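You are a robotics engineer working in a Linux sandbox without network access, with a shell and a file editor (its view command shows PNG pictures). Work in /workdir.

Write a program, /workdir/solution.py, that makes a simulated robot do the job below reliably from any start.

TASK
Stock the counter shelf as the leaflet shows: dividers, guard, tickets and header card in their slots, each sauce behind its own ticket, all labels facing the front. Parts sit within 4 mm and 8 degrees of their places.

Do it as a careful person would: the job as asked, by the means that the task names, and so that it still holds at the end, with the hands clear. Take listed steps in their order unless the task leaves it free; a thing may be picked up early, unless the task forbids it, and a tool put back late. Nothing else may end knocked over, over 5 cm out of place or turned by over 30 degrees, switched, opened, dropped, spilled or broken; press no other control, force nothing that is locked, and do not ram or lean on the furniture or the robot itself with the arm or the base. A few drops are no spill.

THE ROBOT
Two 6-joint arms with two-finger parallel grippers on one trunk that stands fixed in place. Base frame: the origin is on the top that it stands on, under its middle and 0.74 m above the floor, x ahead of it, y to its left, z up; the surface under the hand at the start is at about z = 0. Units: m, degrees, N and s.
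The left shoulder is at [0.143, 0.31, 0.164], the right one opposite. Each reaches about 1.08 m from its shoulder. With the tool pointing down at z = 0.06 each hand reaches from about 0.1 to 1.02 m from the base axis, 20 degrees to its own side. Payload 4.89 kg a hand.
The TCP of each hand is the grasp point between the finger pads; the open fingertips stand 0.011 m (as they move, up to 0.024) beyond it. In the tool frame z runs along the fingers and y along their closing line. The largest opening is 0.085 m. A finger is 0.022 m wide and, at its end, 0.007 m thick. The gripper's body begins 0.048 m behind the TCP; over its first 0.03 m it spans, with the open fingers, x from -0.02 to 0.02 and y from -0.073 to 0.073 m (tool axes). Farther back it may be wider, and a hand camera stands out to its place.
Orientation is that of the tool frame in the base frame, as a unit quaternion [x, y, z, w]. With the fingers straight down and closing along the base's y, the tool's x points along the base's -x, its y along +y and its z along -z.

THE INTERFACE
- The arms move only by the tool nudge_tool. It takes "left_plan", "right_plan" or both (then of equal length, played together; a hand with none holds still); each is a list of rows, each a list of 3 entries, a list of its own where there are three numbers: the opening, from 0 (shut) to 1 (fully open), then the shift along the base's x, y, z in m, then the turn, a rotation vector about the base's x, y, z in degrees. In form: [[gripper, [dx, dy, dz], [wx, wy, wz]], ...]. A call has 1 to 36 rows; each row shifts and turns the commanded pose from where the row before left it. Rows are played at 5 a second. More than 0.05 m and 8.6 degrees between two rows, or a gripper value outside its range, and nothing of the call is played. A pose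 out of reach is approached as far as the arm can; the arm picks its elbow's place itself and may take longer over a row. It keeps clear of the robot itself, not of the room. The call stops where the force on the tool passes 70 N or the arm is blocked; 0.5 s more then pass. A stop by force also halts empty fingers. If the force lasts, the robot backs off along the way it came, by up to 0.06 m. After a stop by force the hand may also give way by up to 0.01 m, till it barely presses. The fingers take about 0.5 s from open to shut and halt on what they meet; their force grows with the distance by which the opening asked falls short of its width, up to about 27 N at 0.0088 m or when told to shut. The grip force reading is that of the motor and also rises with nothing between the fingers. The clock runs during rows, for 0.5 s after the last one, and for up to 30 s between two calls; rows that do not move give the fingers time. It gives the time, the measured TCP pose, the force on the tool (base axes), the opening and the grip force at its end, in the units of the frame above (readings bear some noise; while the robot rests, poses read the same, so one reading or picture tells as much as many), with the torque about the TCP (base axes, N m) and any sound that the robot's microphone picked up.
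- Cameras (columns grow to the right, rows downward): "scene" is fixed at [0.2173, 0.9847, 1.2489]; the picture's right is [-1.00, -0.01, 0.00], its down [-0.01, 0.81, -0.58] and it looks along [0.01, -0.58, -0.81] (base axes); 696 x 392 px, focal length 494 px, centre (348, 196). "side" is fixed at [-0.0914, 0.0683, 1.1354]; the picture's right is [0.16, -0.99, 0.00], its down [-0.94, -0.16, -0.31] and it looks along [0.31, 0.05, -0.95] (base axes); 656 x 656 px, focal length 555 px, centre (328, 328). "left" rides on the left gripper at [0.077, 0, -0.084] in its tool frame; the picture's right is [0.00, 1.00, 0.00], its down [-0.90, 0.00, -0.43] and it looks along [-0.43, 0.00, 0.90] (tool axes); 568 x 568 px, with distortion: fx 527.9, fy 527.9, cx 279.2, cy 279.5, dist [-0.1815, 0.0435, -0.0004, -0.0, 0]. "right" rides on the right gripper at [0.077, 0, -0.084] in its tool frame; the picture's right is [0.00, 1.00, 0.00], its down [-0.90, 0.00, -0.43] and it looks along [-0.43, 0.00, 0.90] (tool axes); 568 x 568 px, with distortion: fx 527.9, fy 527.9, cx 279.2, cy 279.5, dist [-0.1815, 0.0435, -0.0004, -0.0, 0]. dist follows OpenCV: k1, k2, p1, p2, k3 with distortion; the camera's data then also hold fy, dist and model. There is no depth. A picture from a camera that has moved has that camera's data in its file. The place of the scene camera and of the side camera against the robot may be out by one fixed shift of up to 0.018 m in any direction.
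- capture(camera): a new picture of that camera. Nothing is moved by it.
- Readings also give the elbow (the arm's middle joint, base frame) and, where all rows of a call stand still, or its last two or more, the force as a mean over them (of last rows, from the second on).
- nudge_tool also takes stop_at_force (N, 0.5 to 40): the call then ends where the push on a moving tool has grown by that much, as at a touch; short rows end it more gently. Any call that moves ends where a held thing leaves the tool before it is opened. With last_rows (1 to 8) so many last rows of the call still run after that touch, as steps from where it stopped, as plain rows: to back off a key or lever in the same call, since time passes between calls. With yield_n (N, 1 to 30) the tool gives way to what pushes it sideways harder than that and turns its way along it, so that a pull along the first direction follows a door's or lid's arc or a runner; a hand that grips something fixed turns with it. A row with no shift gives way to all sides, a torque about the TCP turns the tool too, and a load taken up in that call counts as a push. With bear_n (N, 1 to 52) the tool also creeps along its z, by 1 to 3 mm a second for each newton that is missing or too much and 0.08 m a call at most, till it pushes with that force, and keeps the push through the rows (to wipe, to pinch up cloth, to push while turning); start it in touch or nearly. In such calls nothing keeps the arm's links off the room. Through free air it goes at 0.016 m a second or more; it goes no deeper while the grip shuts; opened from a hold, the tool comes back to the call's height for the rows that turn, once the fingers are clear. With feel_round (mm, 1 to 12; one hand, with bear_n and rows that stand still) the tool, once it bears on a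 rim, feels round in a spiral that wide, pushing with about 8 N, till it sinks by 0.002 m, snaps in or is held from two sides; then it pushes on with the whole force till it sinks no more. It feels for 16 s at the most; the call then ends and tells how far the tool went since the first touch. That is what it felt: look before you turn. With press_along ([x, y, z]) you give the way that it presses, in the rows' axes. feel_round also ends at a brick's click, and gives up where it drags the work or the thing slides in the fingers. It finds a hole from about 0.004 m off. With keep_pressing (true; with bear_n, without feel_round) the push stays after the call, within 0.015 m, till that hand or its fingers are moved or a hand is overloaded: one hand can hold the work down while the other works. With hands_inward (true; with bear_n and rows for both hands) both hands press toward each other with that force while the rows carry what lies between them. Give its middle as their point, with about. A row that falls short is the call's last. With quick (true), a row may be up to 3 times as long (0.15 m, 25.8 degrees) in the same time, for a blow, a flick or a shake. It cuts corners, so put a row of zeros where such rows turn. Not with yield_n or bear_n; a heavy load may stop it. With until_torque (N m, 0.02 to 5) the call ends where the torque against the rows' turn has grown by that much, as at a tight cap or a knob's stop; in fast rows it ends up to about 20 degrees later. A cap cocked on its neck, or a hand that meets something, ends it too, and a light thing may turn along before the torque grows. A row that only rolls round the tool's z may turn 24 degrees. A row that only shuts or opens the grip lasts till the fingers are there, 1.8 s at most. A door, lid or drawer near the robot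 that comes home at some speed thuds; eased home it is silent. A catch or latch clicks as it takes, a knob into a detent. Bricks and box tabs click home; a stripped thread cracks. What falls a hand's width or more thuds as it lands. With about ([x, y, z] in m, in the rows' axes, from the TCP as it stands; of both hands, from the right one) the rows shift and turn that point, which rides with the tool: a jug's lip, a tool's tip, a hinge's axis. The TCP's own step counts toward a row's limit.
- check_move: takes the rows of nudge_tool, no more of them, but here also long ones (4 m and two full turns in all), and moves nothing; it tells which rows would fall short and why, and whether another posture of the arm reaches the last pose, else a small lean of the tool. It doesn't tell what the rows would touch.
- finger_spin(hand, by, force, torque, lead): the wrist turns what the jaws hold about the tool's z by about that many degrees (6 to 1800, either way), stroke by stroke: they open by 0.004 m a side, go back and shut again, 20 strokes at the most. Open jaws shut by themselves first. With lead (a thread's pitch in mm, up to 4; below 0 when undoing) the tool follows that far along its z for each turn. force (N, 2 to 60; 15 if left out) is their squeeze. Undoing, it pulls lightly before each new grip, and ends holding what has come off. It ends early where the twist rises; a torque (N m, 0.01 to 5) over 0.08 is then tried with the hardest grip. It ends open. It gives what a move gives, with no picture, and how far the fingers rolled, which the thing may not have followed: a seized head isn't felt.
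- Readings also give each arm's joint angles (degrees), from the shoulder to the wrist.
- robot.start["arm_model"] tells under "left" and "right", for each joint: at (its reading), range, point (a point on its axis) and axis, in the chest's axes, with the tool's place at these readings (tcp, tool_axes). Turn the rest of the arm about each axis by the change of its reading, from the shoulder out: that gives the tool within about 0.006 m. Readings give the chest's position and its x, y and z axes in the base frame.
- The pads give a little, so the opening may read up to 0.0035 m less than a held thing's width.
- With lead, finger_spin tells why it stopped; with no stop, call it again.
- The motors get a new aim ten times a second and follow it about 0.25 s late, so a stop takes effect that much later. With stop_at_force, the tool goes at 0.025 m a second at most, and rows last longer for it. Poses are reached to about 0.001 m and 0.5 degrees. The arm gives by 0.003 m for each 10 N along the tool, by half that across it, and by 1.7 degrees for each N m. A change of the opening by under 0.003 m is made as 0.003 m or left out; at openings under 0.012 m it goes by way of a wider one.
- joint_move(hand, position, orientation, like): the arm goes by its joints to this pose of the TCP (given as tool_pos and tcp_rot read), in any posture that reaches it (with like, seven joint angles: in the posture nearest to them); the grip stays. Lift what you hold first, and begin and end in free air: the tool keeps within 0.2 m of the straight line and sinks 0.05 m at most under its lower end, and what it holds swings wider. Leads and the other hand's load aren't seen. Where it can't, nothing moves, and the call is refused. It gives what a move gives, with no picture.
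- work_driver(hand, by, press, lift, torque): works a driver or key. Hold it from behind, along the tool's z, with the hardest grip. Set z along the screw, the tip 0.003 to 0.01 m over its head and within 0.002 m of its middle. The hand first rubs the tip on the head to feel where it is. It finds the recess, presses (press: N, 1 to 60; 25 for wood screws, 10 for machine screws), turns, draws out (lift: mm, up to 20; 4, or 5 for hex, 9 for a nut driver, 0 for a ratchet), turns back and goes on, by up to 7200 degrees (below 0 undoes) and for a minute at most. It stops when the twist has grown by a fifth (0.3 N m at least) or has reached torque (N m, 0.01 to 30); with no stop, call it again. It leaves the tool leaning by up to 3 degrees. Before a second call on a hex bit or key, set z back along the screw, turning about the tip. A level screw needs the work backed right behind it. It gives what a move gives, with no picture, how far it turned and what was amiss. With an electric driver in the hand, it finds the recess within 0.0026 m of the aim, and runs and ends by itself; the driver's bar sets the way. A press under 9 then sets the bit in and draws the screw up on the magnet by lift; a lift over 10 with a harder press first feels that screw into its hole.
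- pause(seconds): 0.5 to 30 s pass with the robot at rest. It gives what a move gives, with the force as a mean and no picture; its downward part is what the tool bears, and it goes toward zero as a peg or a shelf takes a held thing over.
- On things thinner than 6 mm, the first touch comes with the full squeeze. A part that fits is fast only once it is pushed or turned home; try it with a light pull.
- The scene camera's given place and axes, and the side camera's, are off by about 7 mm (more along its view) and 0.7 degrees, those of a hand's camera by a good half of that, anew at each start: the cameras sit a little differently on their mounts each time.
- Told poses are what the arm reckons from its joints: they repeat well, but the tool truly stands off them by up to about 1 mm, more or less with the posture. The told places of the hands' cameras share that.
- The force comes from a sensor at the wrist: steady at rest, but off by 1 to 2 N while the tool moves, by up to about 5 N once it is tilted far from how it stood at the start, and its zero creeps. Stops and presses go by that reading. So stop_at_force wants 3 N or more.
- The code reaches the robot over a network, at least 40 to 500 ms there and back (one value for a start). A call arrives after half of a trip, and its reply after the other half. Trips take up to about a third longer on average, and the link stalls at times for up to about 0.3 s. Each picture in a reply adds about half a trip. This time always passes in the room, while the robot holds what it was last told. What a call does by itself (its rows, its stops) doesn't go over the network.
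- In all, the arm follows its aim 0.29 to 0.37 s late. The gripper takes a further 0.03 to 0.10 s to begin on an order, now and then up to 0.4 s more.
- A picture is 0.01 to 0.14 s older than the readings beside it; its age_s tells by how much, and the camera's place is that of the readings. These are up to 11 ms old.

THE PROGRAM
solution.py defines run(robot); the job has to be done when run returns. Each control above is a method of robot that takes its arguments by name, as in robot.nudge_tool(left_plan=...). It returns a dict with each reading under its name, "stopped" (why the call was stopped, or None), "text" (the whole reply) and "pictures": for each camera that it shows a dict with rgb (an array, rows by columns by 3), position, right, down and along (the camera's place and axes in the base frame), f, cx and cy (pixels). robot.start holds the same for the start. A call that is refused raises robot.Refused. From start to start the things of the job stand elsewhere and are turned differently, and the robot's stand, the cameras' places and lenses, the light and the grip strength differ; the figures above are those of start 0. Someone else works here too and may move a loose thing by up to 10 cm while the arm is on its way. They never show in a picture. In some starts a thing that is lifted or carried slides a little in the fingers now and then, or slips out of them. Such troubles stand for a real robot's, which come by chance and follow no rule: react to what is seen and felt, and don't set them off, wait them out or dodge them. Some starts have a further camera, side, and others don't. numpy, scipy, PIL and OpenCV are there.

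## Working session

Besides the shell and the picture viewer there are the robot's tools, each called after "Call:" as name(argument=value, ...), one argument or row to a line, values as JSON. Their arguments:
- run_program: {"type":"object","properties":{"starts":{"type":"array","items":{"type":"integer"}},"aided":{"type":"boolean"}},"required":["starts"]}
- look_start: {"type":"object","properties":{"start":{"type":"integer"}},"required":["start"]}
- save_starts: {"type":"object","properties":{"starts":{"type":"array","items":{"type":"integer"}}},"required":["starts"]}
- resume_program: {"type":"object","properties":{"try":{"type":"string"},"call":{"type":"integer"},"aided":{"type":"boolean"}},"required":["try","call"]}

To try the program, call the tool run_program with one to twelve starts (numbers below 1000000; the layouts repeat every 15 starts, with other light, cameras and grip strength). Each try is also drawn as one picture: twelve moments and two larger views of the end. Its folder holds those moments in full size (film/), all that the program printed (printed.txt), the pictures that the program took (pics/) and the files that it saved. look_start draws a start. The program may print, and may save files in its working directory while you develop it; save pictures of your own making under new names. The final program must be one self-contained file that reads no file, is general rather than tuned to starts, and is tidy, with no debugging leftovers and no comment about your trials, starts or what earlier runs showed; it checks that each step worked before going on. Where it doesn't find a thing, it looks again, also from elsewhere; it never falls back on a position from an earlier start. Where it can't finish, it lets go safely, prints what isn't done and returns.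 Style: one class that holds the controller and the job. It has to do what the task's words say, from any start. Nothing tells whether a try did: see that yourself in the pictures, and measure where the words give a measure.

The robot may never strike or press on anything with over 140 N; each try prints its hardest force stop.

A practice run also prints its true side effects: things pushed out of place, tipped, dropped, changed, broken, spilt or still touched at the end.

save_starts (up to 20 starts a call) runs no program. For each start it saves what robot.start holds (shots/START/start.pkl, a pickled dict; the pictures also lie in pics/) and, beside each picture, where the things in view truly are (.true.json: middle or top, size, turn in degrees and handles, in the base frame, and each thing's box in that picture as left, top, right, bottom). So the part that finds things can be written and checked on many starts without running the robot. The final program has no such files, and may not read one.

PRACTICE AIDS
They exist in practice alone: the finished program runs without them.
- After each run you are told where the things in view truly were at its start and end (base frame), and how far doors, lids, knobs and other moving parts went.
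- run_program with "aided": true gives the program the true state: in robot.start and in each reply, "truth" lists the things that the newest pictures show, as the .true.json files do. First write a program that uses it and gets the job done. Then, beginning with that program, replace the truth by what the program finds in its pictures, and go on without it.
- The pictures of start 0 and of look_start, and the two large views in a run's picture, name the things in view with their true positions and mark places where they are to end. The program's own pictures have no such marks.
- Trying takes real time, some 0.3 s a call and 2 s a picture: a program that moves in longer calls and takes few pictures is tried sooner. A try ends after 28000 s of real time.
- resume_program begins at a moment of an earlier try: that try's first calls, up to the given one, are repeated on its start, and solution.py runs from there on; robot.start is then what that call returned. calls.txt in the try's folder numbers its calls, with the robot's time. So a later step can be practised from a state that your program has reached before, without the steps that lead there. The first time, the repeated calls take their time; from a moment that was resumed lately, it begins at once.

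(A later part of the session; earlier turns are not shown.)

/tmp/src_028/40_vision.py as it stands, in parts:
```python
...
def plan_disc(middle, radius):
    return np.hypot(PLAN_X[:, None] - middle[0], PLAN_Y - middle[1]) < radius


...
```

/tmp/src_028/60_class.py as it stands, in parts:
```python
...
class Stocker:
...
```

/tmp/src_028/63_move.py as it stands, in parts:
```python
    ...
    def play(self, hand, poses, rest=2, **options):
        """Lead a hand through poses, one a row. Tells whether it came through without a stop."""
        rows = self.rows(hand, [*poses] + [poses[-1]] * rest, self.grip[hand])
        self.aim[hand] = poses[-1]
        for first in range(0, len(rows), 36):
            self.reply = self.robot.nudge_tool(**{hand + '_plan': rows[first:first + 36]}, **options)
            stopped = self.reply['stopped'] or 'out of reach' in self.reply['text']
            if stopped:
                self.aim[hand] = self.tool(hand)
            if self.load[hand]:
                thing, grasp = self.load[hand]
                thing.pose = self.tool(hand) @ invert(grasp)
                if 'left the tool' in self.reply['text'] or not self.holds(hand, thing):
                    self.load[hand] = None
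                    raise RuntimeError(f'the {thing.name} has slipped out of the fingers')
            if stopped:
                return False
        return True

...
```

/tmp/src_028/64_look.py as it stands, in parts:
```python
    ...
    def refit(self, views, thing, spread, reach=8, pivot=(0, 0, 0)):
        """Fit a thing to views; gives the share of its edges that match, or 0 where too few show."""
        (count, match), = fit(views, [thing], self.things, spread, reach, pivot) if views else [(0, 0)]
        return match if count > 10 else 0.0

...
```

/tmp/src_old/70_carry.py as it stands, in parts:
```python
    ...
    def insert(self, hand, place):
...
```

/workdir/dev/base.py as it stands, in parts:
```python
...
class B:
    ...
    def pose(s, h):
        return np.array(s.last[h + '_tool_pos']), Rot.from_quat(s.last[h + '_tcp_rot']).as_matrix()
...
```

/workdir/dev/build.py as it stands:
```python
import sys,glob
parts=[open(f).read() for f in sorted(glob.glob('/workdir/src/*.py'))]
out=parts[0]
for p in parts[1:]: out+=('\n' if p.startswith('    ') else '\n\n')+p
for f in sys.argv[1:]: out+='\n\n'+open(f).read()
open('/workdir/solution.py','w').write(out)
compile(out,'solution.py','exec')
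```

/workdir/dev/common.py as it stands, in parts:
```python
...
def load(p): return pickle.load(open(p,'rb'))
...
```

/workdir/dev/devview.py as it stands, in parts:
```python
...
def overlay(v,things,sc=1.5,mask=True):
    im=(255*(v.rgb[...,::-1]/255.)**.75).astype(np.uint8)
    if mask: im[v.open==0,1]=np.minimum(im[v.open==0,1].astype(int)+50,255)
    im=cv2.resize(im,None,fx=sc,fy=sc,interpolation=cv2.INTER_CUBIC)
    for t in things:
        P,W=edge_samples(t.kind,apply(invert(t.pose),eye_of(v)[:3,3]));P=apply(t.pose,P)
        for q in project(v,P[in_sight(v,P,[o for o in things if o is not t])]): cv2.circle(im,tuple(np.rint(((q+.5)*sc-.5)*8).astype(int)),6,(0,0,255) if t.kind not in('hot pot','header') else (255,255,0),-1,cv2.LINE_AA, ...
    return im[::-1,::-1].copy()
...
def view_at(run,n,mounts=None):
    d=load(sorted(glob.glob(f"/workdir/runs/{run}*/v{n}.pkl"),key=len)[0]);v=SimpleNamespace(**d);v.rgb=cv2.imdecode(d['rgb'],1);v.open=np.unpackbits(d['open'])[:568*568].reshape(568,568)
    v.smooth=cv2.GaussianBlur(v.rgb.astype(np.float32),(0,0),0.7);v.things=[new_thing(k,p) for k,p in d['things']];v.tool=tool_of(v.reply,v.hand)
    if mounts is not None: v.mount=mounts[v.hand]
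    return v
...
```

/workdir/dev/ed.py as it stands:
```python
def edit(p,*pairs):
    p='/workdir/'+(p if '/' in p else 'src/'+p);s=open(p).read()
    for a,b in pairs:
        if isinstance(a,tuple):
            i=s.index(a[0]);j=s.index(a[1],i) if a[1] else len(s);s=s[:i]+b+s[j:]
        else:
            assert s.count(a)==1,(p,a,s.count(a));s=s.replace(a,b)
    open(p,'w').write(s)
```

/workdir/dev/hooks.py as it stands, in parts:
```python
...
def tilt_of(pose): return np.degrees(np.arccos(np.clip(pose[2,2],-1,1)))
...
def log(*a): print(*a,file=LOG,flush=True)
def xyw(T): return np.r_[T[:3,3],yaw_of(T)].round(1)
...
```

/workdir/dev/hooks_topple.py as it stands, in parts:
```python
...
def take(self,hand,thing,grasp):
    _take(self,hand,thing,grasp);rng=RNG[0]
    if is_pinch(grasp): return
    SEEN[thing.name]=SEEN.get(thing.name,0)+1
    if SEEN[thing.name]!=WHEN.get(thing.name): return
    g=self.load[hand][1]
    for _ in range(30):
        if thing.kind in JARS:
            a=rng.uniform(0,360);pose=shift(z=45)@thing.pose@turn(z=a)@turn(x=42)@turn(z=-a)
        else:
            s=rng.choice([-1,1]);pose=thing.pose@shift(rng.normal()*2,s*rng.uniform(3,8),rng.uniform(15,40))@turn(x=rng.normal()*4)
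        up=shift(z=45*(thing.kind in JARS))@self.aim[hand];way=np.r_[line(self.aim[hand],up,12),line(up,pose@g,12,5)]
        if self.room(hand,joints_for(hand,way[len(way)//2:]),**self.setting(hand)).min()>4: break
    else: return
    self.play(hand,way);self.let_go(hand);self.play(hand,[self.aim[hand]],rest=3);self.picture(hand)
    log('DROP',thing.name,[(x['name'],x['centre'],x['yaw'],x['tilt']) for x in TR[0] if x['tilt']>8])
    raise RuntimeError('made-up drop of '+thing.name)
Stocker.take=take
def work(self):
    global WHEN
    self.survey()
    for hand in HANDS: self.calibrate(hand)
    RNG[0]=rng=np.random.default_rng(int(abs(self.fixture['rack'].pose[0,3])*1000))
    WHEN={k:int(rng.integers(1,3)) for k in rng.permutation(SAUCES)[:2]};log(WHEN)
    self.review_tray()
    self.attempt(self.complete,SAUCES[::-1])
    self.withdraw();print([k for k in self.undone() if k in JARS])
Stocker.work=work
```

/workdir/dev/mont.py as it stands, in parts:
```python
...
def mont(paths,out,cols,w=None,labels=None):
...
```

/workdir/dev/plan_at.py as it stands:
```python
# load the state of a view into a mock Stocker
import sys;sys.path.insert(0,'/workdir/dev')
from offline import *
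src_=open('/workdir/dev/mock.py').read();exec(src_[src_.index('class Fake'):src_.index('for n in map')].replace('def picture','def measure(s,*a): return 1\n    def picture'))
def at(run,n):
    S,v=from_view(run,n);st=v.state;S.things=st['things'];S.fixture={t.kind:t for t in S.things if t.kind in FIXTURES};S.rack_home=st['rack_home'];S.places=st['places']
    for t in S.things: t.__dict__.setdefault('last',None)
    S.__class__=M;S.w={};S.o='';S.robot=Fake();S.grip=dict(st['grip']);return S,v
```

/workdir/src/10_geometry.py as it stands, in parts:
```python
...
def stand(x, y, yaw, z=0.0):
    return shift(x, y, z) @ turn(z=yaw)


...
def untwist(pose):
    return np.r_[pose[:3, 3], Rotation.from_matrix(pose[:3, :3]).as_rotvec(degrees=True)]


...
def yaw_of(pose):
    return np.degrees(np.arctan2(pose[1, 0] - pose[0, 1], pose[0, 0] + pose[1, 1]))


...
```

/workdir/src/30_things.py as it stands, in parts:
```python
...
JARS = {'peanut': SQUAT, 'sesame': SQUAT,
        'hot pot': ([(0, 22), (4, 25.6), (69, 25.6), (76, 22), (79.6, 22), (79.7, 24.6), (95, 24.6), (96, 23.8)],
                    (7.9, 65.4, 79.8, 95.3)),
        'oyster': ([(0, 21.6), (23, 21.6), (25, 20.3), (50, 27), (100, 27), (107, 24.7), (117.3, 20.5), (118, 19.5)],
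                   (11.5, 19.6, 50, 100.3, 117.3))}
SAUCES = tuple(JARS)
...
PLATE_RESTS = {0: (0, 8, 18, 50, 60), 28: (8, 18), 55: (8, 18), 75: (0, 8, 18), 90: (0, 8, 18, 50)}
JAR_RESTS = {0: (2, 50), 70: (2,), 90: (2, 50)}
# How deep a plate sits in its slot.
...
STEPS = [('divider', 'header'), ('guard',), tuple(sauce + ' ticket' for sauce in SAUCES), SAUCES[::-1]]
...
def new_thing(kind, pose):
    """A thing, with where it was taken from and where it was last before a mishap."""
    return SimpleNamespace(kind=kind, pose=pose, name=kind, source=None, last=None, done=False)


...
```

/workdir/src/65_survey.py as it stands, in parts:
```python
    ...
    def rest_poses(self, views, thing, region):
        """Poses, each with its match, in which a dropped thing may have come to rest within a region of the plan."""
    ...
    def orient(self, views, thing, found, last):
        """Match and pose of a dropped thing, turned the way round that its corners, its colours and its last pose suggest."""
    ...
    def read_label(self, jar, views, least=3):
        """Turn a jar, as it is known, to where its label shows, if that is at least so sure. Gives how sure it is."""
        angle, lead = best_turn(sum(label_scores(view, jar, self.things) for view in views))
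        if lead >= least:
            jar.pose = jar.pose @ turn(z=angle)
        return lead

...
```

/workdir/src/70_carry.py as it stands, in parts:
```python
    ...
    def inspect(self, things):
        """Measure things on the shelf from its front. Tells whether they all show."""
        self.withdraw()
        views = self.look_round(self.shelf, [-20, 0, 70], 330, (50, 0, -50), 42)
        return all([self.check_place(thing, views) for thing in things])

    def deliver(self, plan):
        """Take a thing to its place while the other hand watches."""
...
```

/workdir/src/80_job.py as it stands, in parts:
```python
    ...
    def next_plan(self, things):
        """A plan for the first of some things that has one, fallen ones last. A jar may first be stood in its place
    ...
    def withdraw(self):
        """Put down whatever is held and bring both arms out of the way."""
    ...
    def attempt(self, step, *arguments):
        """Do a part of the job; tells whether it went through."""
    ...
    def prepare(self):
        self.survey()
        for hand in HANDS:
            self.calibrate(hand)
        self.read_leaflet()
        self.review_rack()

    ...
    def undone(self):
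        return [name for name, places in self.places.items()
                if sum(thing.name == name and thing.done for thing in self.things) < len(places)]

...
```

```bash
cd /workdir; cat > /tmp/e.py <<'E'
import sys;sys.path.insert(0,'/workdir/dev')
from ed import edit
edit('63_move.py',("""                    self.load[hand] = None
""","""                    self.load[hand], thing.pose = None, stand(*thing.pose[:2, 3], yaw_of(thing.pose))
"""))
edit('30_things.py',("JAR_RESTS = {0: (2, 50), 70: (2,), 90: (2, 50)}","JAR_RESTS = {0: (2, 50), 22: (4,), 45: (4,), 70: (2,), 90: (2, 50)}"))
edit('dev/hooks_topple.py',("    raise RuntimeError('made-up","    thing.pose=stand(*thing.pose[:2,3],yaw_of(thing.pose))\n    raise RuntimeError('made-up"))
E
python3 /tmp/e.py; cat > /tmp/t1.py <<'E'
import sys;sys.path.insert(0,'/workdir/dev')
from plan_at import *
ims=[]
for run,ns in (('038_start5',(38,39,40,41)),):
    S,v=at(run,ns[-1]);V=[view_at(run,n) for n in ns];t0=time.time()
    t=new_thing('oyster',np.eye(4));last=(400,268)
    S.refit=lambda *a:Stocker.refit(S,*a)
    rests=sorted(S.rest_poses(V,t,plan_disc(last,150)),key=lambda o:-o[0]);print([(round(m,2),round(tilt_of(p))) for m,p in rests]);m,t.pose=S.orient(V,t,rests[0][1],t.pose);lead=Stocker.read_label(S,t,V,0);del S.refit
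    print(run,m,untwist(t.pose),lead,time.time()-t0);S.things.append(t);ims+=[overlay(x,S.things,1) for x in V[:3]]
    S.withdraw();p=S.next_plan([t]);print(p.hand,p.pinch,p.grasp[:3,3].round(),round(180-tilt_of(p.grasp)),xyw(p.goal));S.deliver(p)
mont(ims,'/tmp/m.png',3,400,list('112233'))
E
python3 /tmp/t1.py;  python3 dev/lg.py 038 3 '> hand_over' 45 'face|^pic|shelf =' | cut -c1-180
```

```text
[(np.float32(0.84), 24), (np.float32(0.67), 26), (np.float32(0.34), 0), (np.float32(0.31), 18), (np.float32(0.31), 35), (np.float32(0.28), 1), (np.float32(0.28), 18), (np.float32(0.25), 85), (np.float32(0.24), 8), (np.float32(0.21), 78), (np.float32(0.21), 99), (np.float32(0.21), 11), (np.float32(0.2), 40), (np.float32(0.16), 0), (np.float32(0.09), 86)]
038_start5 0.9531180067297128 [ 403.32  272.21   12.93  -30.75   10.   -145.76] 21.660053 19.563765048980713
left None [ -0.  -0. 107.] 0 [ 367.6 -144.1   50.3  -90.1]
>_over sesame right (array([-15, -8, 36, -24, 88, 24]), array([560 , 13.6, 242.6, -120])) tilt 0 at [0 0 82] t 882.0 call 407
 play l n35 t891 [450.4 370.2 111.3] err [-0.8 0.7 -0.2] [0 -0.04 -0.09] F [-0.6 -0.8 0.7] op 64.0/0 
< refit [v87] sesame = 0.80 [427 400.4 32.4 -96.4] ~ [-0.3 1.6 1] yaw 53.6 tilt 90/91.9
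< refit [v87] sesame = 0.81 [427 400.4 32.4 -96.4] ~ [-0.3 1.6 1] yaw 53.6 tilt 90/91.9
< measure [v87] sesame = 0.81 [427 400.4 32.4 -96.4] ~ [-0.3 1.6 1] yaw 53.6 tilt 90/91.9
 play l n5 t893 [450.6 370.2 87.7] err [-0.4 0.4 0.9] [-0.22 -0.17 -0.22] F [-0.2 -1.1 0.4] op 64.0/0 {sf: 8} 
 play l n9 t896 [446.5 369.4 47.9] err [-0.9 0.3 0.2] [-0.22 -0.17 -0.22] F [0.2 -0.8 0.4] op 64.0/0 {sf: 6} 
 play l n13 t900 [445.5 369.2 38.9] err [-1.2 0.8 0.2] [-0.22 -0.17 -0.22] F [0.2 -0.5 0.6] op 64.0/0 {sf: 3} 
 play l n1 t902 [445.5 369.2 38.9] err [-1.5 0.4 0.7] [-0.01 -0.03 -0.23] F [0.6 0.1 0.2] op 51.2/40 
 play l n5 t904 [445.5 369.2 58.9] err [-1.3 0.2 0.2] [-0.01 -0.03 -0.23] F [-0.6 -0.9 -1.9] op 51.2/40 {sf: 15} 
 play l n22 t909 [560 0 280] err [-0.7 0.5 0.6] [-0.05 0.18 0.01] F [0.9 1.3 -0.6] op 51.2/40 
 play r n1 t911 [-99 -290 687.8] err [-0.2 -0.5 -0.3] [-0.18 0.15 -0.18] F [-0.4 0.7 0.3] op 64.4/0 
 play r n28 t918 [561.7 -137.5 407] err [-0.7 -1 -0.4] [0.33 0.27 0.11] F [-1.2 0.9 0.5] op 64.4/0 
 play r n18 t922 [561.1 -77.4 346.8] err [0.1 -1.7 0.6] [0.33 0.27 0.11] F [-0.4 0 0.9] op 64.4/0 {sf: 5} 
< refit [v88,v89] sesame = 0.73 [558.8 16.2 249.7 -119.8] ~ [0.3 -0.4 0.6] yaw 10.2 tilt 43/43.6
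 play r n2 t924 [560.6 -71.3 341.5] err [0 -1.9 0.6] [0.42 0.14 0.23] F [-0.8 0 0.5] op 64.4/0 {sf: 5} 
 play r n16 t928 [559.9 -40.3 308.9] err [0.7 -2 1.8] [0.42 0.14 0.23] F [-1 0.1 0.7] op 64.4/0 {sf: 4} 
 play r n1 t930 [559.9 -40.3 308.9] err [0.7 -2.3 1.8] [0.42 0.14 0.23] F [-1.1 1 3.2] op 50.4/40 
 play l n1 t932 [560 0 280] err [-0.8 0.3 0.5] [0.1 0.18 0.01] F [0.5 1.3 1.7] op 64.0/0 
 play l n29 t939 [560 99 379] err [-1 0 -0.8] [0.1 0.18 0.01] F [0.6 1.1 1.3] op 64.0/0 {sf: 8} 
 play l n29 t946 [-99 290 687.8] err [-0.8 0.1 -0.2] [0.09 0.07 -0.14] F [0.9 -0.4 -1] op 64.0/0 
 play r n23 t952 [311.3 107 207.6] err [0.6 -2.2 1.2] [0.34 0.28 -0.04] F [0.1 0.2 -1.3] op 50.4/39 
 play r n1 t953 [311.3 107 207.6] err [0.6 -2.2 1.2] [0.34 0.28 -0.04] F [0.2 0.3 -1] op 50.4/38 
 play r n1 t954 [311.3 107 207.6] err [0.6 -2.2 1.2] [0.34 0.28 -0.04] F [0.2 0.2 -1.4] op 50.4/39 
 play l n1 t956 [-99 290 687.8] err [-0.9 0 -0.2] [0.09 0.07 -0.14] F [0.9 -0.5 -0.9] op 85.2/0 
 play l n21 t962 [187.2 105 233.7] err [-0.9 -0.5 -0.1] [-0.03 0.08 -0.24] F [3.4 1.5 -2.1] op 85.2/0 
< refit [v90] sesame = 0.66 [311.9 103.2 122.6 -90] ~ [1.1 -1 0.6] yaw 1.0 tilt 1/0.4
< refit [v90,v91] sesame = 0.67 [311.8 102.9 122.9 -90] ~ [1 -1.3 0.9] yaw 1.0 tilt 1/0.4
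< refit [v91] sesame = 0.69 [311.8 102.9 122.9 -90] ~ [1 -1.3 0.9] yaw 1.0 tilt 1/0.4
< refit [v90] sesame = 0.65 [311.8 102.9 122.9 -90] ~ [1 -1.3 0.9] yaw 1.0 tilt 1/0.4
< refit [v91] sesame = 0.69 [311.8 102.9 122.9 -90] ~ [1 -1.3 0.9] yaw 1.0 tilt 1/0.4
< refit [v90] sesame = 0.55 [312.8 103.3 122 -90] ~ [2 -1 0] yaw 1.0 tilt 1/0.4
< refit [v90,v91] sesame = 0.67 [312 103 122.7 -90] ~ [1.2 -1.2 0.7] yaw 1.0 tilt 1/0.4
< refit [v91] sesame = 0.66 [312 103 122.7 -90] ~ [1.2 -1.2 0.7] yaw 1.0 tilt 1/0.4
< refit [v90] sesame = 0.69 [312 103 122.7 -90] ~ [1.2 -1.2 0.7] yaw 1.0 tilt 1/0.4
< refit [v91] sesame = 0.66 [312 103 122.7 -90] ~ [1.2 -1.2 0.7] yaw 1.0 tilt 1/0.4
< read_label sesame [v90,v91] = 23.56 [311.8 102.9 122.9 -92.6] ~ [1 -1.3 0.9] yaw -1.6 tilt 1/0.4
< sight right 0.57 = True [311.8 102.9 122.9 -92.6] ~ [1 -1.3 0.9] yaw -1.6 tilt 1/0.4 grasp [-2.3 -0.5 85.9 -0.2 0.2 122.6]
> seat_jar right [310.8 106.7 49.9 -90] t 961.6 call 440
 play r n4 t964 [310.3 109 193.7] err [-0.1 -0.3 0] [-0.36 -0.02 -0.04] F [-0.5 0.1 -1.5] op 50.4/39 {sf: 5} 
 play r n8 t967 [310.3 109 158.7] err [0.2 0.1 -0.5] [-0.36 -0.02 -0.04] F [-0.3 -0.1 -1] op 50.4/39 {sf: 4} 
 play r n1 t968 [310.2 108.9 155.7] err [0.4 0 -0.2] [-0.13 0.01 -0.08] F [-0.5 0.5 -1.3] op 50.4/40 {sf: 4} 
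 play r n1 t969 [309.9 109.1 153.7] err [-0.1 0.4 -0.1] [0.1 0.04 -0.12] F [-0.4 0.4 -1.3] op 50.4/39 {sf: 4} 
 play r n1 t971 [310.5 108.6 151.7] err [0.1 -0.1 -0.4] [-0.05 -0.27 -0.16] F [0 0.6 -1.9] op 50.4/39 {sf: 4} 
 play r n1 t972 [310.2 109.1 149.7] err [-0.1 0.4 -0.3] [-0.52 -0.33 -0.2] F [-0.2 0.1 -1.2] op 50.4/39 {sf: 4} 
```

View /tmp/m.png

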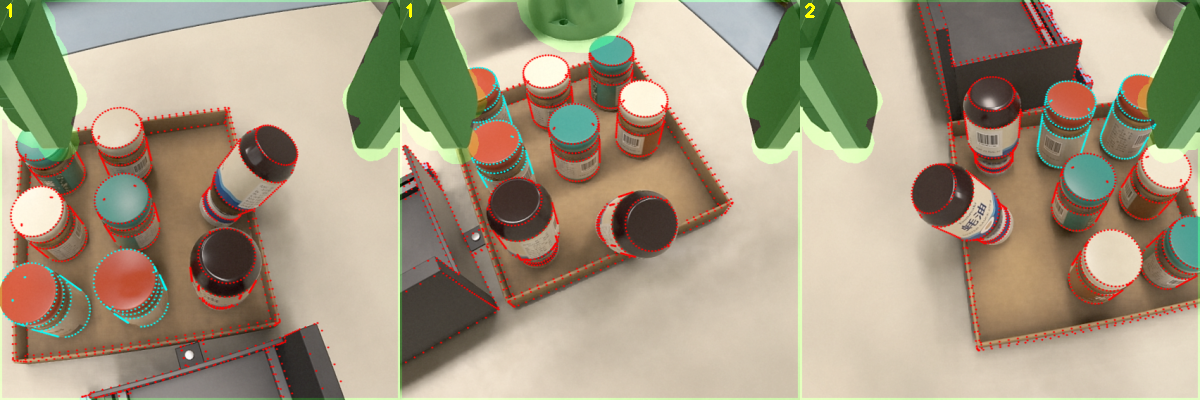

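```bash
cd /workdir; cat > /tmp/e.py <<'E'
import sys;sys.path.insert(0,'/workdir/dev')
from ed import edit
edit('dev/hooks_topple.py',(("def work(self):","Stocker.work"),'''def work(self):
    global WHEN
    self.prepare()
    RNG[0]=rng=np.random.default_rng(int(abs(self.fixture['rack'].pose[0,3])*1000))
    WHEN={str(k):int(rng.integers(1,3)) for k in rng.permutation(SAUCES)[:1]}
    WHEN.update({str(k):1 for k in rng.permutation(STEPS[2])[:2]});k=str(rng.choice(['divider','header','guard']));WHEN[k]=int(rng.integers(1,4)) if k=='divider' else 1;log(WHEN)
    for names in STEPS:
        if names[0] in JARS: self.attempt(self.review_tray)
        if not self.attempt(self.complete,names): self.attempt(self.withdraw)
    self.inspect([t for t in self.things if t.done]);self.withdraw();print(self.undone())
'''),("if x['tilt']>8]","if x['tilt']>8],xyw(thing.pose)"))
E
python3 /tmp/e.py; python3 dev/build.py dev/hooks.py dev/hooks_topple.py
```

```text
(no output)
```

Call:
run_program(
  starts=[1,8,5,3,6,13],
  aided=true,
)

```text
start 1: the program ran to its end; ended at 3596 s after 1235 calls; force stops 0; side effects: none; picture: runs/039_start1/film.png
truly, at the start (base frame, m): shelf divider middle [0.343, -0.236, 0.032], turned 17.0 degrees; shelf divider middle [0.357, -0.282, 0.032], turned 17.0 degrees; shelf divider middle [0.372, -0.328, 0.032], turned 17.0 degrees; front guard middle [0.359, -0.436, 0.022], turned 17.0 degrees; header card middle [0.345, -0.393, 0.046], turned 17.0 degrees; peanut butter price ticket middle [0.198, -0.376, 0.028], turned -73.0 degrees; sesame paste price ticket middle [0.257, -0.358, 0.028], turned -73.0 degrees; hot pot dip price ticket middle [0.175, -0.302, 0.028], turned -73.0 degrees; oyster sauce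 price ticket middle [0.234, -0.283, 0.028], turned -73.0 degrees; small sesame paste jar middle [0.304, 0.421, 0.044], turned -20.0 degrees; small peanut butter jar middle [0.331, 0.348, 0.044], turned -105.0 degrees; small hot pot dip jar middle [0.358, 0.274, 0.052], turned 5.0 degrees; small peanut butter jar middle [0.378, 0.448, 0.044], turned -150.0 degrees; small sesame paste jar middle [0.404, 0.374, 0.044], turned -90.0 degrees; small hot pot dip jar middle [0.431, 0.301, 0.052], turned -55.0 degrees; small oyster sauce bottle middle [0.478, 0.401, 0.063], turned -125.0 degrees
truly, at the end (base frame, m): shelf divider middle [0.339, -0.056, 0.074], turned 0.0 degrees; shelf divider middle [0.339, 0.02, 0.074], turned 0.0 degrees; shelf divider middle [0.339, 0.096, 0.074], turned 0.0 degrees; front guard middle [0.27, 0.02, 0.064], turned -90.0 degrees; header card middle [0.411, 0.021, 0.188], turned -90.0 degrees; peanut butter price ticket middle [0.237, 0.133, 0.028], turned -90.0 degrees; sesame paste price ticket middle [0.236, 0.057, 0.028], turned -90.0 degrees; hot pot dip price ticket middle [0.201, -0.286, 0.009], turned -71.0 degrees; oyster sauce price ticket middle [0.204, -0.273, 0.01], turned -73.0 degrees; small sesame paste jar middle [0.367, 0.057, 0.09], turned -91.0 degrees; small peanut butter jar middle [0.387, 0.323, 0.03], turned -117.0 degrees; small hot pot dip jar middle [0.309, -0.018, 0.098], turned -90.0 degrees; small peanut butter jar middle [0.368, 0.134, 0.09], turned -89.0 degrees; small sesame paste jar middle [0.31, 0.058, 0.09], turned -91.0 degrees; small hot pot dip jar middle [0.367, -0.018, 0.098], turned -90.0 degrees; small oyster sauce bottle middle [0.367, -0.094, 0.109], turned -90.0 degrees
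Trouble: made-up drop of header.
Trouble: made-up drop of hot pot ticket.
Trouble: made-up drop of oyster ticket.
Trouble: the hot pot ticket is not where it was.
Trouble: the fingers miss the hot pot ticket.
Trouble: the fingers miss the hot pot ticket.
Trouble: the fingers miss the hot pot ticket.
Trouble: the fingers miss the hot pot ticket.
Trouble: the fingers miss the oyster ticket.
Trouble: cannot get the hot pot ticket into its place.
Trouble: made-up drop of peanut.
Trouble: cannot get the peanut into its place.
['peanut', 'hot pot ticket', 'oyster ticket']

start 8: the program ran to its end; ended at 3292 s after 1172 calls; force stops 0; side effects: none; picture: runs/039_start8/film.png
truly, at the start (base frame, m): shelf divider middle [0.378, -0.294, 0.032], turned -4.0 degrees; shelf divider middle [0.375, -0.342, 0.032], turned -4.0 degrees; shelf divider middle [0.372, -0.39, 0.032], turned -4.0 degrees; front guard middle [0.321, -0.486, 0.022], turned -4.0 degrees; header card middle [0.323, -0.441, 0.046], turned -4.0 degrees; peanut butter price ticket middle [0.192, -0.373, 0.028], turned -94.0 degrees; sesame paste price ticket middle [0.254, -0.376, 0.028], turned -94.0 degrees; hot pot dip price ticket middle [0.197, -0.295, 0.028], turned -94.0 degrees; oyster sauce price ticket middle [0.259, -0.299, 0.028], turned -94.0 degrees; small sesame paste jar middle [0.218, 0.408, 0.044], turned -37.0 degrees; small peanut butter jar middle [0.222, 0.33, 0.044], turned -122.0 degrees; small hot pot dip jar middle [0.226, 0.253, 0.052], turned -12.0 degrees; small peanut butter jar middle [0.296, 0.412, 0.044], turned -167.0 degrees; small sesame paste jar middle [0.3, 0.334, 0.044], turned -107.0 degrees; small hot pot dip jar middle [0.304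, 0.256, 0.052], turned -72.0 degrees; small oyster sauce bottle middle [0.378, 0.338, 0.063], turned -142.0 degrees
truly, at the end (base frame, m): shelf divider middle [0.339, -0.106, 0.074], turned 0.0 degrees; shelf divider middle [0.339, -0.03, 0.074], turned 0.0 degrees; shelf divider middle [0.339, 0.046, 0.074], turned 0.0 degrees; front guard middle [0.27, -0.03, 0.064], turned -90.0 degrees; header card middle [0.411, -0.03, 0.188], turned -90.0 degrees; peanut butter price ticket middle [0.236, 0.084, 0.028], turned -90.0 degrees; sesame paste price ticket middle [0.306, -0.46, 0.016], turned 179.0 degrees; hot pot dip price ticket middle [0.236, -0.068, 0.028], turned -90.0 degrees; oyster sauce price ticket middle [0.236, -0.145, 0.028], turned -89.0 degrees; small sesame paste jar middle [0.309, 0.008, 0.09], turned -91.0 degrees; small peanut butter jar middle [0.367, 0.083, 0.09], turned -93.0 degrees; small hot pot dip jar middle [0.309, -0.069, 0.098], turned -91.0 degrees; small peanut butter jar middle [0.31, 0.083, 0.09], turned -90.0 degrees; small sesame paste jar middle [0.367, 0.007, 0.09], turned -90.0 degrees; small hot pot dip jar middle [0.367, -0.069, 0.098], turned -92.0 degrees; small oyster sauce bottle middle [0.367, -0.144, 0.109], turned -90.0 degrees
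Trouble: the divider is not where it was.
Trouble: made-up drop of header.
Trouble: made-up drop of sesame ticket.
Trouble: made-up drop of oyster ticket.
Trouble: the fingers miss the sesame ticket.
Trouble: the fingers miss the sesame ticket.
Trouble: the fingers miss the sesame ticket.
Trouble: the fingers miss the sesame ticket.
Trouble: the sesame ticket has slipped out of the fingers.
Trouble: cannot get the sesame ticket into its place.
Trouble: made-up drop of oyster.
['sesame ticket']

start 5: the program ran to its end; ended at 3538 s after 1310 calls; force stops 0; side effects: none; picture: runs/039_start5/film.png
truly, at the start (base frame, m): shelf divider middle [0.338, -0.291, 0.032], turned 20.0 degrees; shelf divider middle [0.355, -0.336, 0.032], turned 20.0 degrees; shelf divider middle [0.371, -0.381, 0.032], turned 20.0 degrees; front guard middle [0.363, -0.489, 0.022], turned 20.0 degrees; header card middle [0.348, -0.447, 0.046], turned 20.0 degrees; peanut butter price ticket middle [0.2, -0.438, 0.028], turned -70.0 degrees; sesame paste price ticket middle [0.258, -0.416, 0.028], turned -70.0 degrees; hot pot dip price ticket middle [0.173, -0.364, 0.028], turned -70.0 degrees; oyster sauce price ticket middle [0.231, -0.343, 0.028], turned -70.0 degrees; small sesame paste jar middle [0.246, 0.365, 0.044], turned -47.0 degrees; small peanut butter jar middle [0.237, 0.287, 0.044], turned -132.0 degrees; small hot pot dip jar middle [0.227, 0.21, 0.052], turned -22.0 degrees; small peanut butter jar middle [0.324, 0.355, 0.044], turned -177.0 degrees; small sesame paste jar middle [0.314, 0.278, 0.044], turned -117.0 degrees; small hot pot dip jar middle [0.305, 0.201, 0.052], turned -82.0 degrees; small oyster sauce bottle middle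 [0.392, 0.268, 0.063], turned -152.0 degrees
truly, at the end (base frame, m): shelf divider middle [0.339, -0.106, 0.074], turned 0.0 degrees; shelf divider middle [0.339, -0.03, 0.074], turned 0.0 degrees; shelf divider middle [0.339, 0.046, 0.074], turned 0.0 degrees; front guard middle [0.27, -0.03, 0.064], turned -90.0 degrees; header card middle [0.411, -0.03, 0.188], turned -90.0 degrees; peanut butter price ticket middle [0.236, 0.084, 0.028], turned -90.0 degrees; sesame paste price ticket middle [0.236, 0.009, 0.028], turned -91.0 degrees; hot pot dip price ticket middle [0.236, -0.068, 0.028], turned -90.0 degrees; oyster sauce price ticket middle [0.129, -0.27, 0.001], turned -160.0 degrees; small sesame paste jar middle [0.367, 0.008, 0.09], turned -91.0 degrees; small peanut butter jar middle [0.368, 0.084, 0.09], turned -89.0 degrees; small hot pot dip jar middle [0.308, -0.067, 0.098], turned -87.0 degrees; small peanut butter jar middle [0.309, 0.085, 0.09], turned -91.0 degrees; small sesame paste jar middle [0.31, 0.007, 0.09], turned -92.0 degrees; small hot pot dip jar middle [0.367, -0.069, 0.098], turned -92.0 degrees; small oyster sauce bottle middle [0.367, -0.143, 0.109], turned -91.0 degrees
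Trouble: made-up drop of header.
Trouble: the fingers miss the header.
Trouble: made-up drop of oyster ticket.
Trouble: the fingers miss the oyster ticket.
Trouble: the oyster ticket has slipped out of the fingers.
Trouble: the fingers miss the oyster ticket.
Trouble: the fingers miss the oyster ticket.
Trouble: the fingers miss the oyster ticket.
Trouble: made-up drop of hot pot ticket.
Trouble: cannot get the oyster ticket into its place.
Trouble: made-up drop of hot pot.
Trouble: the peanut has slipped out of the fingers.
Trouble: the hot pot has slipped out of the fingers.
['oyster ticket']

start 3: the program ran to its end; ended at 2034 s after 885 calls; force stops 0; side effects: none; picture: runs/039_start3/film.png
truly, at the start (base frame, m): shelf divider middle [0.418, -0.19, 0.032], turned -16.0 degrees; shelf divider middle [0.405, -0.236, 0.032], turned -16.0 degrees; shelf divider middle [0.391, -0.282, 0.032], turned -16.0 degrees; front guard middle [0.32, -0.364, 0.022], turned -16.0 degrees; header card middle [0.333, -0.321, 0.046], turned -16.0 degrees; peanut butter price ticket middle [0.22, -0.226, 0.028], turned -106.0 degrees; sesame paste price ticket middle [0.28, -0.243, 0.028], turned -106.0 degrees; hot pot dip price ticket middle [0.242, -0.151, 0.028], turned -106.0 degrees; oyster sauce price ticket middle [0.302, -0.168, 0.028], turned -106.0 degrees; small sesame paste jar middle [0.325, 0.477, 0.044], turned -29.0 degrees; small peanut butter jar middle [0.34, 0.401, 0.044], turned -114.0 degrees; small hot pot dip jar middle [0.356, 0.324, 0.052], turned -4.0 degrees; small peanut butter jar middle [0.402, 0.493, 0.044], turned -159.0 degrees; small sesame paste jar middle [0.417, 0.416, 0.044], turned -99.0 degrees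; small hot pot dip jar middle [0.432, 0.339, 0.052], turned -64.0 degrees; small oyster sauce bottle middle [0.494, 0.431, 0.063], turned -134.0 degrees
truly, at the end (base frame, m): shelf divider middle [0.339, -0.006, 0.074], turned 0.0 degrees; shelf divider middle [0.34, 0.07, 0.074], turned 0.0 degrees; shelf divider middle [0.339, 0.146, 0.074], turned 0.0 degrees; front guard middle [0.27, 0.07, 0.064], turned -90.0 degrees; header card middle [0.411, 0.07, 0.188], turned -90.0 degrees; peanut butter price ticket middle [0.236, 0.184, 0.028], turned -90.0 degrees; sesame paste price ticket middle [0.236, 0.108, 0.028], turned -90.0 degrees; hot pot dip price ticket middle [0.237, 0.032, 0.028], turned -90.0 degrees; oyster sauce price ticket middle [0.236, -0.044, 0.028], turned -90.0 degrees; small sesame paste jar middle [0.368, 0.108, 0.09], turned -89.0 degrees; small peanut butter jar middle [0.367, 0.184, 0.09], turned -91.0 degrees; small hot pot dip jar middle [0.309, 0.032, 0.098], turned -90.0 degrees; small peanut butter jar middle [0.309, 0.185, 0.09], turned -91.0 degrees; small sesame paste jar middle [0.31, 0.107, 0.09], turned -91.0 degrees; small hot pot dip jar middle [0.367, 0.03, 0.098], turned -92.0 degrees; small oyster sauce bottle middle [0.309, -0.043, 0.109], turned -91.0 degrees
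Trouble: made-up drop of guard.
Trouble: made-up drop of sesame ticket.
Trouble: made-up drop of oyster ticket.
Trouble: made-up drop of peanut.
[]

start 6: the program ran to its end; ended at 2405 s after 772 calls; force stops 0; side effects: none; picture: runs/039_start6/film.png
truly, at the start (base frame, m): shelf divider middle [0.328, -0.267, 0.032], turned 4.0 degrees; shelf divider middle [0.332, -0.315, 0.032], turned 4.0 degrees; shelf divider middle [0.336, -0.363, 0.032], turned 4.0 degrees; front guard middle [0.298, -0.465, 0.022], turned 4.0 degrees; header card middle [0.295, -0.42, 0.046], turned 4.0 degrees; peanut butter price ticket middle [0.156, -0.371, 0.028], turned -86.0 degrees; sesame paste price ticket middle [0.217, -0.366, 0.028], turned -86.0 degrees; hot pot dip price ticket middle [0.15, -0.293, 0.028], turned -86.0 degrees; oyster sauce price ticket middle [0.212, -0.288, 0.028], turned -86.0 degrees; small sesame paste jar middle [0.212, 0.39, 0.044], turned -25.0 degrees; small peanut butter jar middle [0.232, 0.315, 0.044], turned -110.0 degrees; small hot pot dip jar middle [0.252, 0.239, 0.052], turned 0.0 degrees; small peanut butter jar middle [0.288, 0.41, 0.044], turned -155.0 degrees; small sesame paste jar middle [0.307, 0.334, 0.044], turned -95.0 degrees; small hot pot dip jar middle [0.327, 0.259, 0.052], turned -60.0 degrees; small oyster sauce bottle middle [0.383, 0.354, 0.063], turned -130.0 degrees
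truly, at the end (base frame, m): shelf divider middle [0.339, -0.03, 0.074], turned 0.0 degrees; shelf divider middle [0.339, 0.046, 0.074], turned 0.0 degrees; shelf divider middle [0.336, -0.394, 0.016], turned 4.0 degrees; front guard middle [0.27, -0.03, 0.064], turned -90.0 degrees; header card middle [0.411, -0.03, 0.188], turned -90.0 degrees; peanut butter price ticket middle [0.152, -0.369, 0.028], turned -86.0 degrees; sesame paste price ticket middle [0.236, 0.009, 0.028], turned -90.0 degrees; hot pot dip price ticket middle [0.237, -0.069, 0.028], turned -90.0 degrees; oyster sauce price ticket middle [0.236, -0.144, 0.028], turned -90.0 degrees; small sesame paste jar middle [0.212, 0.39, 0.044], turned -25.0 degrees; small peanut butter jar middle [0.232, 0.315, 0.044], turned -110.0 degrees; small hot pot dip jar middle [0.252, 0.239, 0.052], turned 0.0 degrees; small peanut butter jar middle [0.288, 0.41, 0.044], turned -155.0 degrees; small sesame paste jar middle [0.307, 0.334, 0.044], turned -95.0 degrees; small hot pot dip jar middle [0.327, 0.259, 0.052], turned -60.0 degrees; small oyster sauce bottle middle [0.611, 0.625, 0.027], turned -122.0 degrees
Trouble: made-up drop of divider.
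Trouble: no hand gets at the divider.
Trouble: no hand gets at the divider.
Trouble: no hand gets at the divider.
Trouble: no hand gets at the divider.
Trouble: no hand gets at the divider.
Trouble: no hand gets at the divider.
Trouble: cannot get the divider into its place.
Trouble: made-up drop of sesame ticket.
Trouble: made-up drop of hot pot ticket.
Trouble: cannot get the peanut ticket into its place.
Trouble: made-up drop of oyster.
Trouble: cannot find the oyster.
['divider', 'peanut ticket', 'peanut', 'sesame', 'hot pot', 'oyster']

start 13: the program ran to its end; ended at 3420 s after 1140 calls; force stops 0; side effects: none; picture: runs/039_start13/film.png
truly, at the start (base frame, m): shelf divider middle [0.353, -0.349, 0.032], turned 4.0 degrees; shelf divider middle [0.356, -0.397, 0.032], turned 4.0 degrees; shelf divider middle [0.359, -0.445, 0.032], turned 4.0 degrees; front guard middle [0.321, -0.547, 0.022], turned 4.0 degrees; header card middle [0.318, -0.502, 0.046], turned 4.0 degrees; peanut butter price ticket middle [0.179, -0.451, 0.028], turned -86.0 degrees; sesame paste price ticket middle [0.241, -0.447, 0.028], turned -86.0 degrees; hot pot dip price ticket middle [0.174, -0.373, 0.028], turned -86.0 degrees; oyster sauce price ticket middle [0.236, -0.369, 0.028], turned -86.0 degrees; small sesame paste jar middle [0.157, 0.237, 0.044], turned -27.0 degrees; small peanut butter jar middle [0.174, 0.161, 0.044], turned -112.0 degrees; small hot pot dip jar middle [0.192, 0.085, 0.052], turned -2.0 degrees; small peanut butter jar middle [0.233, 0.255, 0.044], turned -157.0 degrees; small sesame paste jar middle [0.25, 0.179, 0.044], turned -97.0 degrees; small hot pot dip jar middle [0.268, 0.103, 0.052], turned -62.0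 degrees; small oyster sauce bottle middle [0.326, 0.197, 0.063], turned -132.0 degrees
truly, at the end (base frame, m): shelf divider middle [0.339, -0.206, 0.074], turned 0.0 degrees; shelf divider middle [0.339, -0.13, 0.074], turned 0.0 degrees; shelf divider middle [0.339, -0.054, 0.074], turned 0.0 degrees; front guard middle [0.27, -0.13, 0.064], turned -90.0 degrees; header card middle [0.411, -0.131, 0.188], turned -90.0 degrees; peanut butter price ticket middle [0.24, -0.447, 0.013], turned -86.0 degrees; sesame paste price ticket middle [0.253, -0.444, 0.015], turned -86.0 degrees; hot pot dip price ticket middle [0.236, -0.169, 0.028], turned -90.0 degrees; oyster sauce price ticket middle [0.237, -0.244, 0.028], turned -90.0 degrees; small sesame paste jar middle [0.368, -0.092, 0.09], turned -89.0 degrees; small peanut butter jar middle [0.309, -0.017, 0.09], turned -91.0 degrees; small hot pot dip jar middle [0.367, -0.169, 0.098], turned -89.0 degrees; small peanut butter jar middle [0.368, -0.016, 0.09], turned -88.0 degrees; small sesame paste jar middle [0.309, -0.093, 0.09], turned -90.0 degrees; small hot pot dip jar middle [0.309, -0.17, 0.098], turned -90.0 degrees; small oyster sauce bottle middle [0.309, -0.244, 0.109], turned -92.0 degrees
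Trouble: made-up drop of guard.
Trouble: made-up drop of sesame ticket.
Trouble: made-up drop of peanut ticket.
Trouble: the fingers miss the peanut ticket.
Trouble: no hand gets at the sesame ticket.
Trouble: no hand gets at the sesame ticket.
Trouble: no hand gets at the sesame ticket.
Trouble: no hand gets at the sesame ticket.
Trouble: no hand gets at the sesame ticket.
Trouble: cannot get the peanut ticket into its place.
Trouble: made-up drop of oyster.
Trouble: the oyster is not where it was.
['peanut ticket', 'sesame ticket']
```

```bash
cd /workdir; ls; wc -l src/*; ls runs | tail -20
```

```text
dev
pics
runs
shots
solution.py
src
start0
     8 src/00_head.py
    93 src/10_geometry.py
   141 src/20_robot.py
   373 src/30_things.py
   263 src/40_vision.py
    97 src/45_labels.py
    46 src/60_class.py
   208 src/62_plan.py
   101 src/63_move.py
   103 src/64_look.py
   213 src/65_survey.py
   231 src/70_carry.py
   155 src/80_job.py
     2 src/90_run.py
  2034 total
030_start4
031_start4
032_start12
033_start4
034_start4
035_start4
036_start4
037_start1
037_start3
037_start8
038_start1
038_start3
038_start5
038_start8
039_start1
039_start13
039_start3
039_start5
039_start6
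039_start8
```

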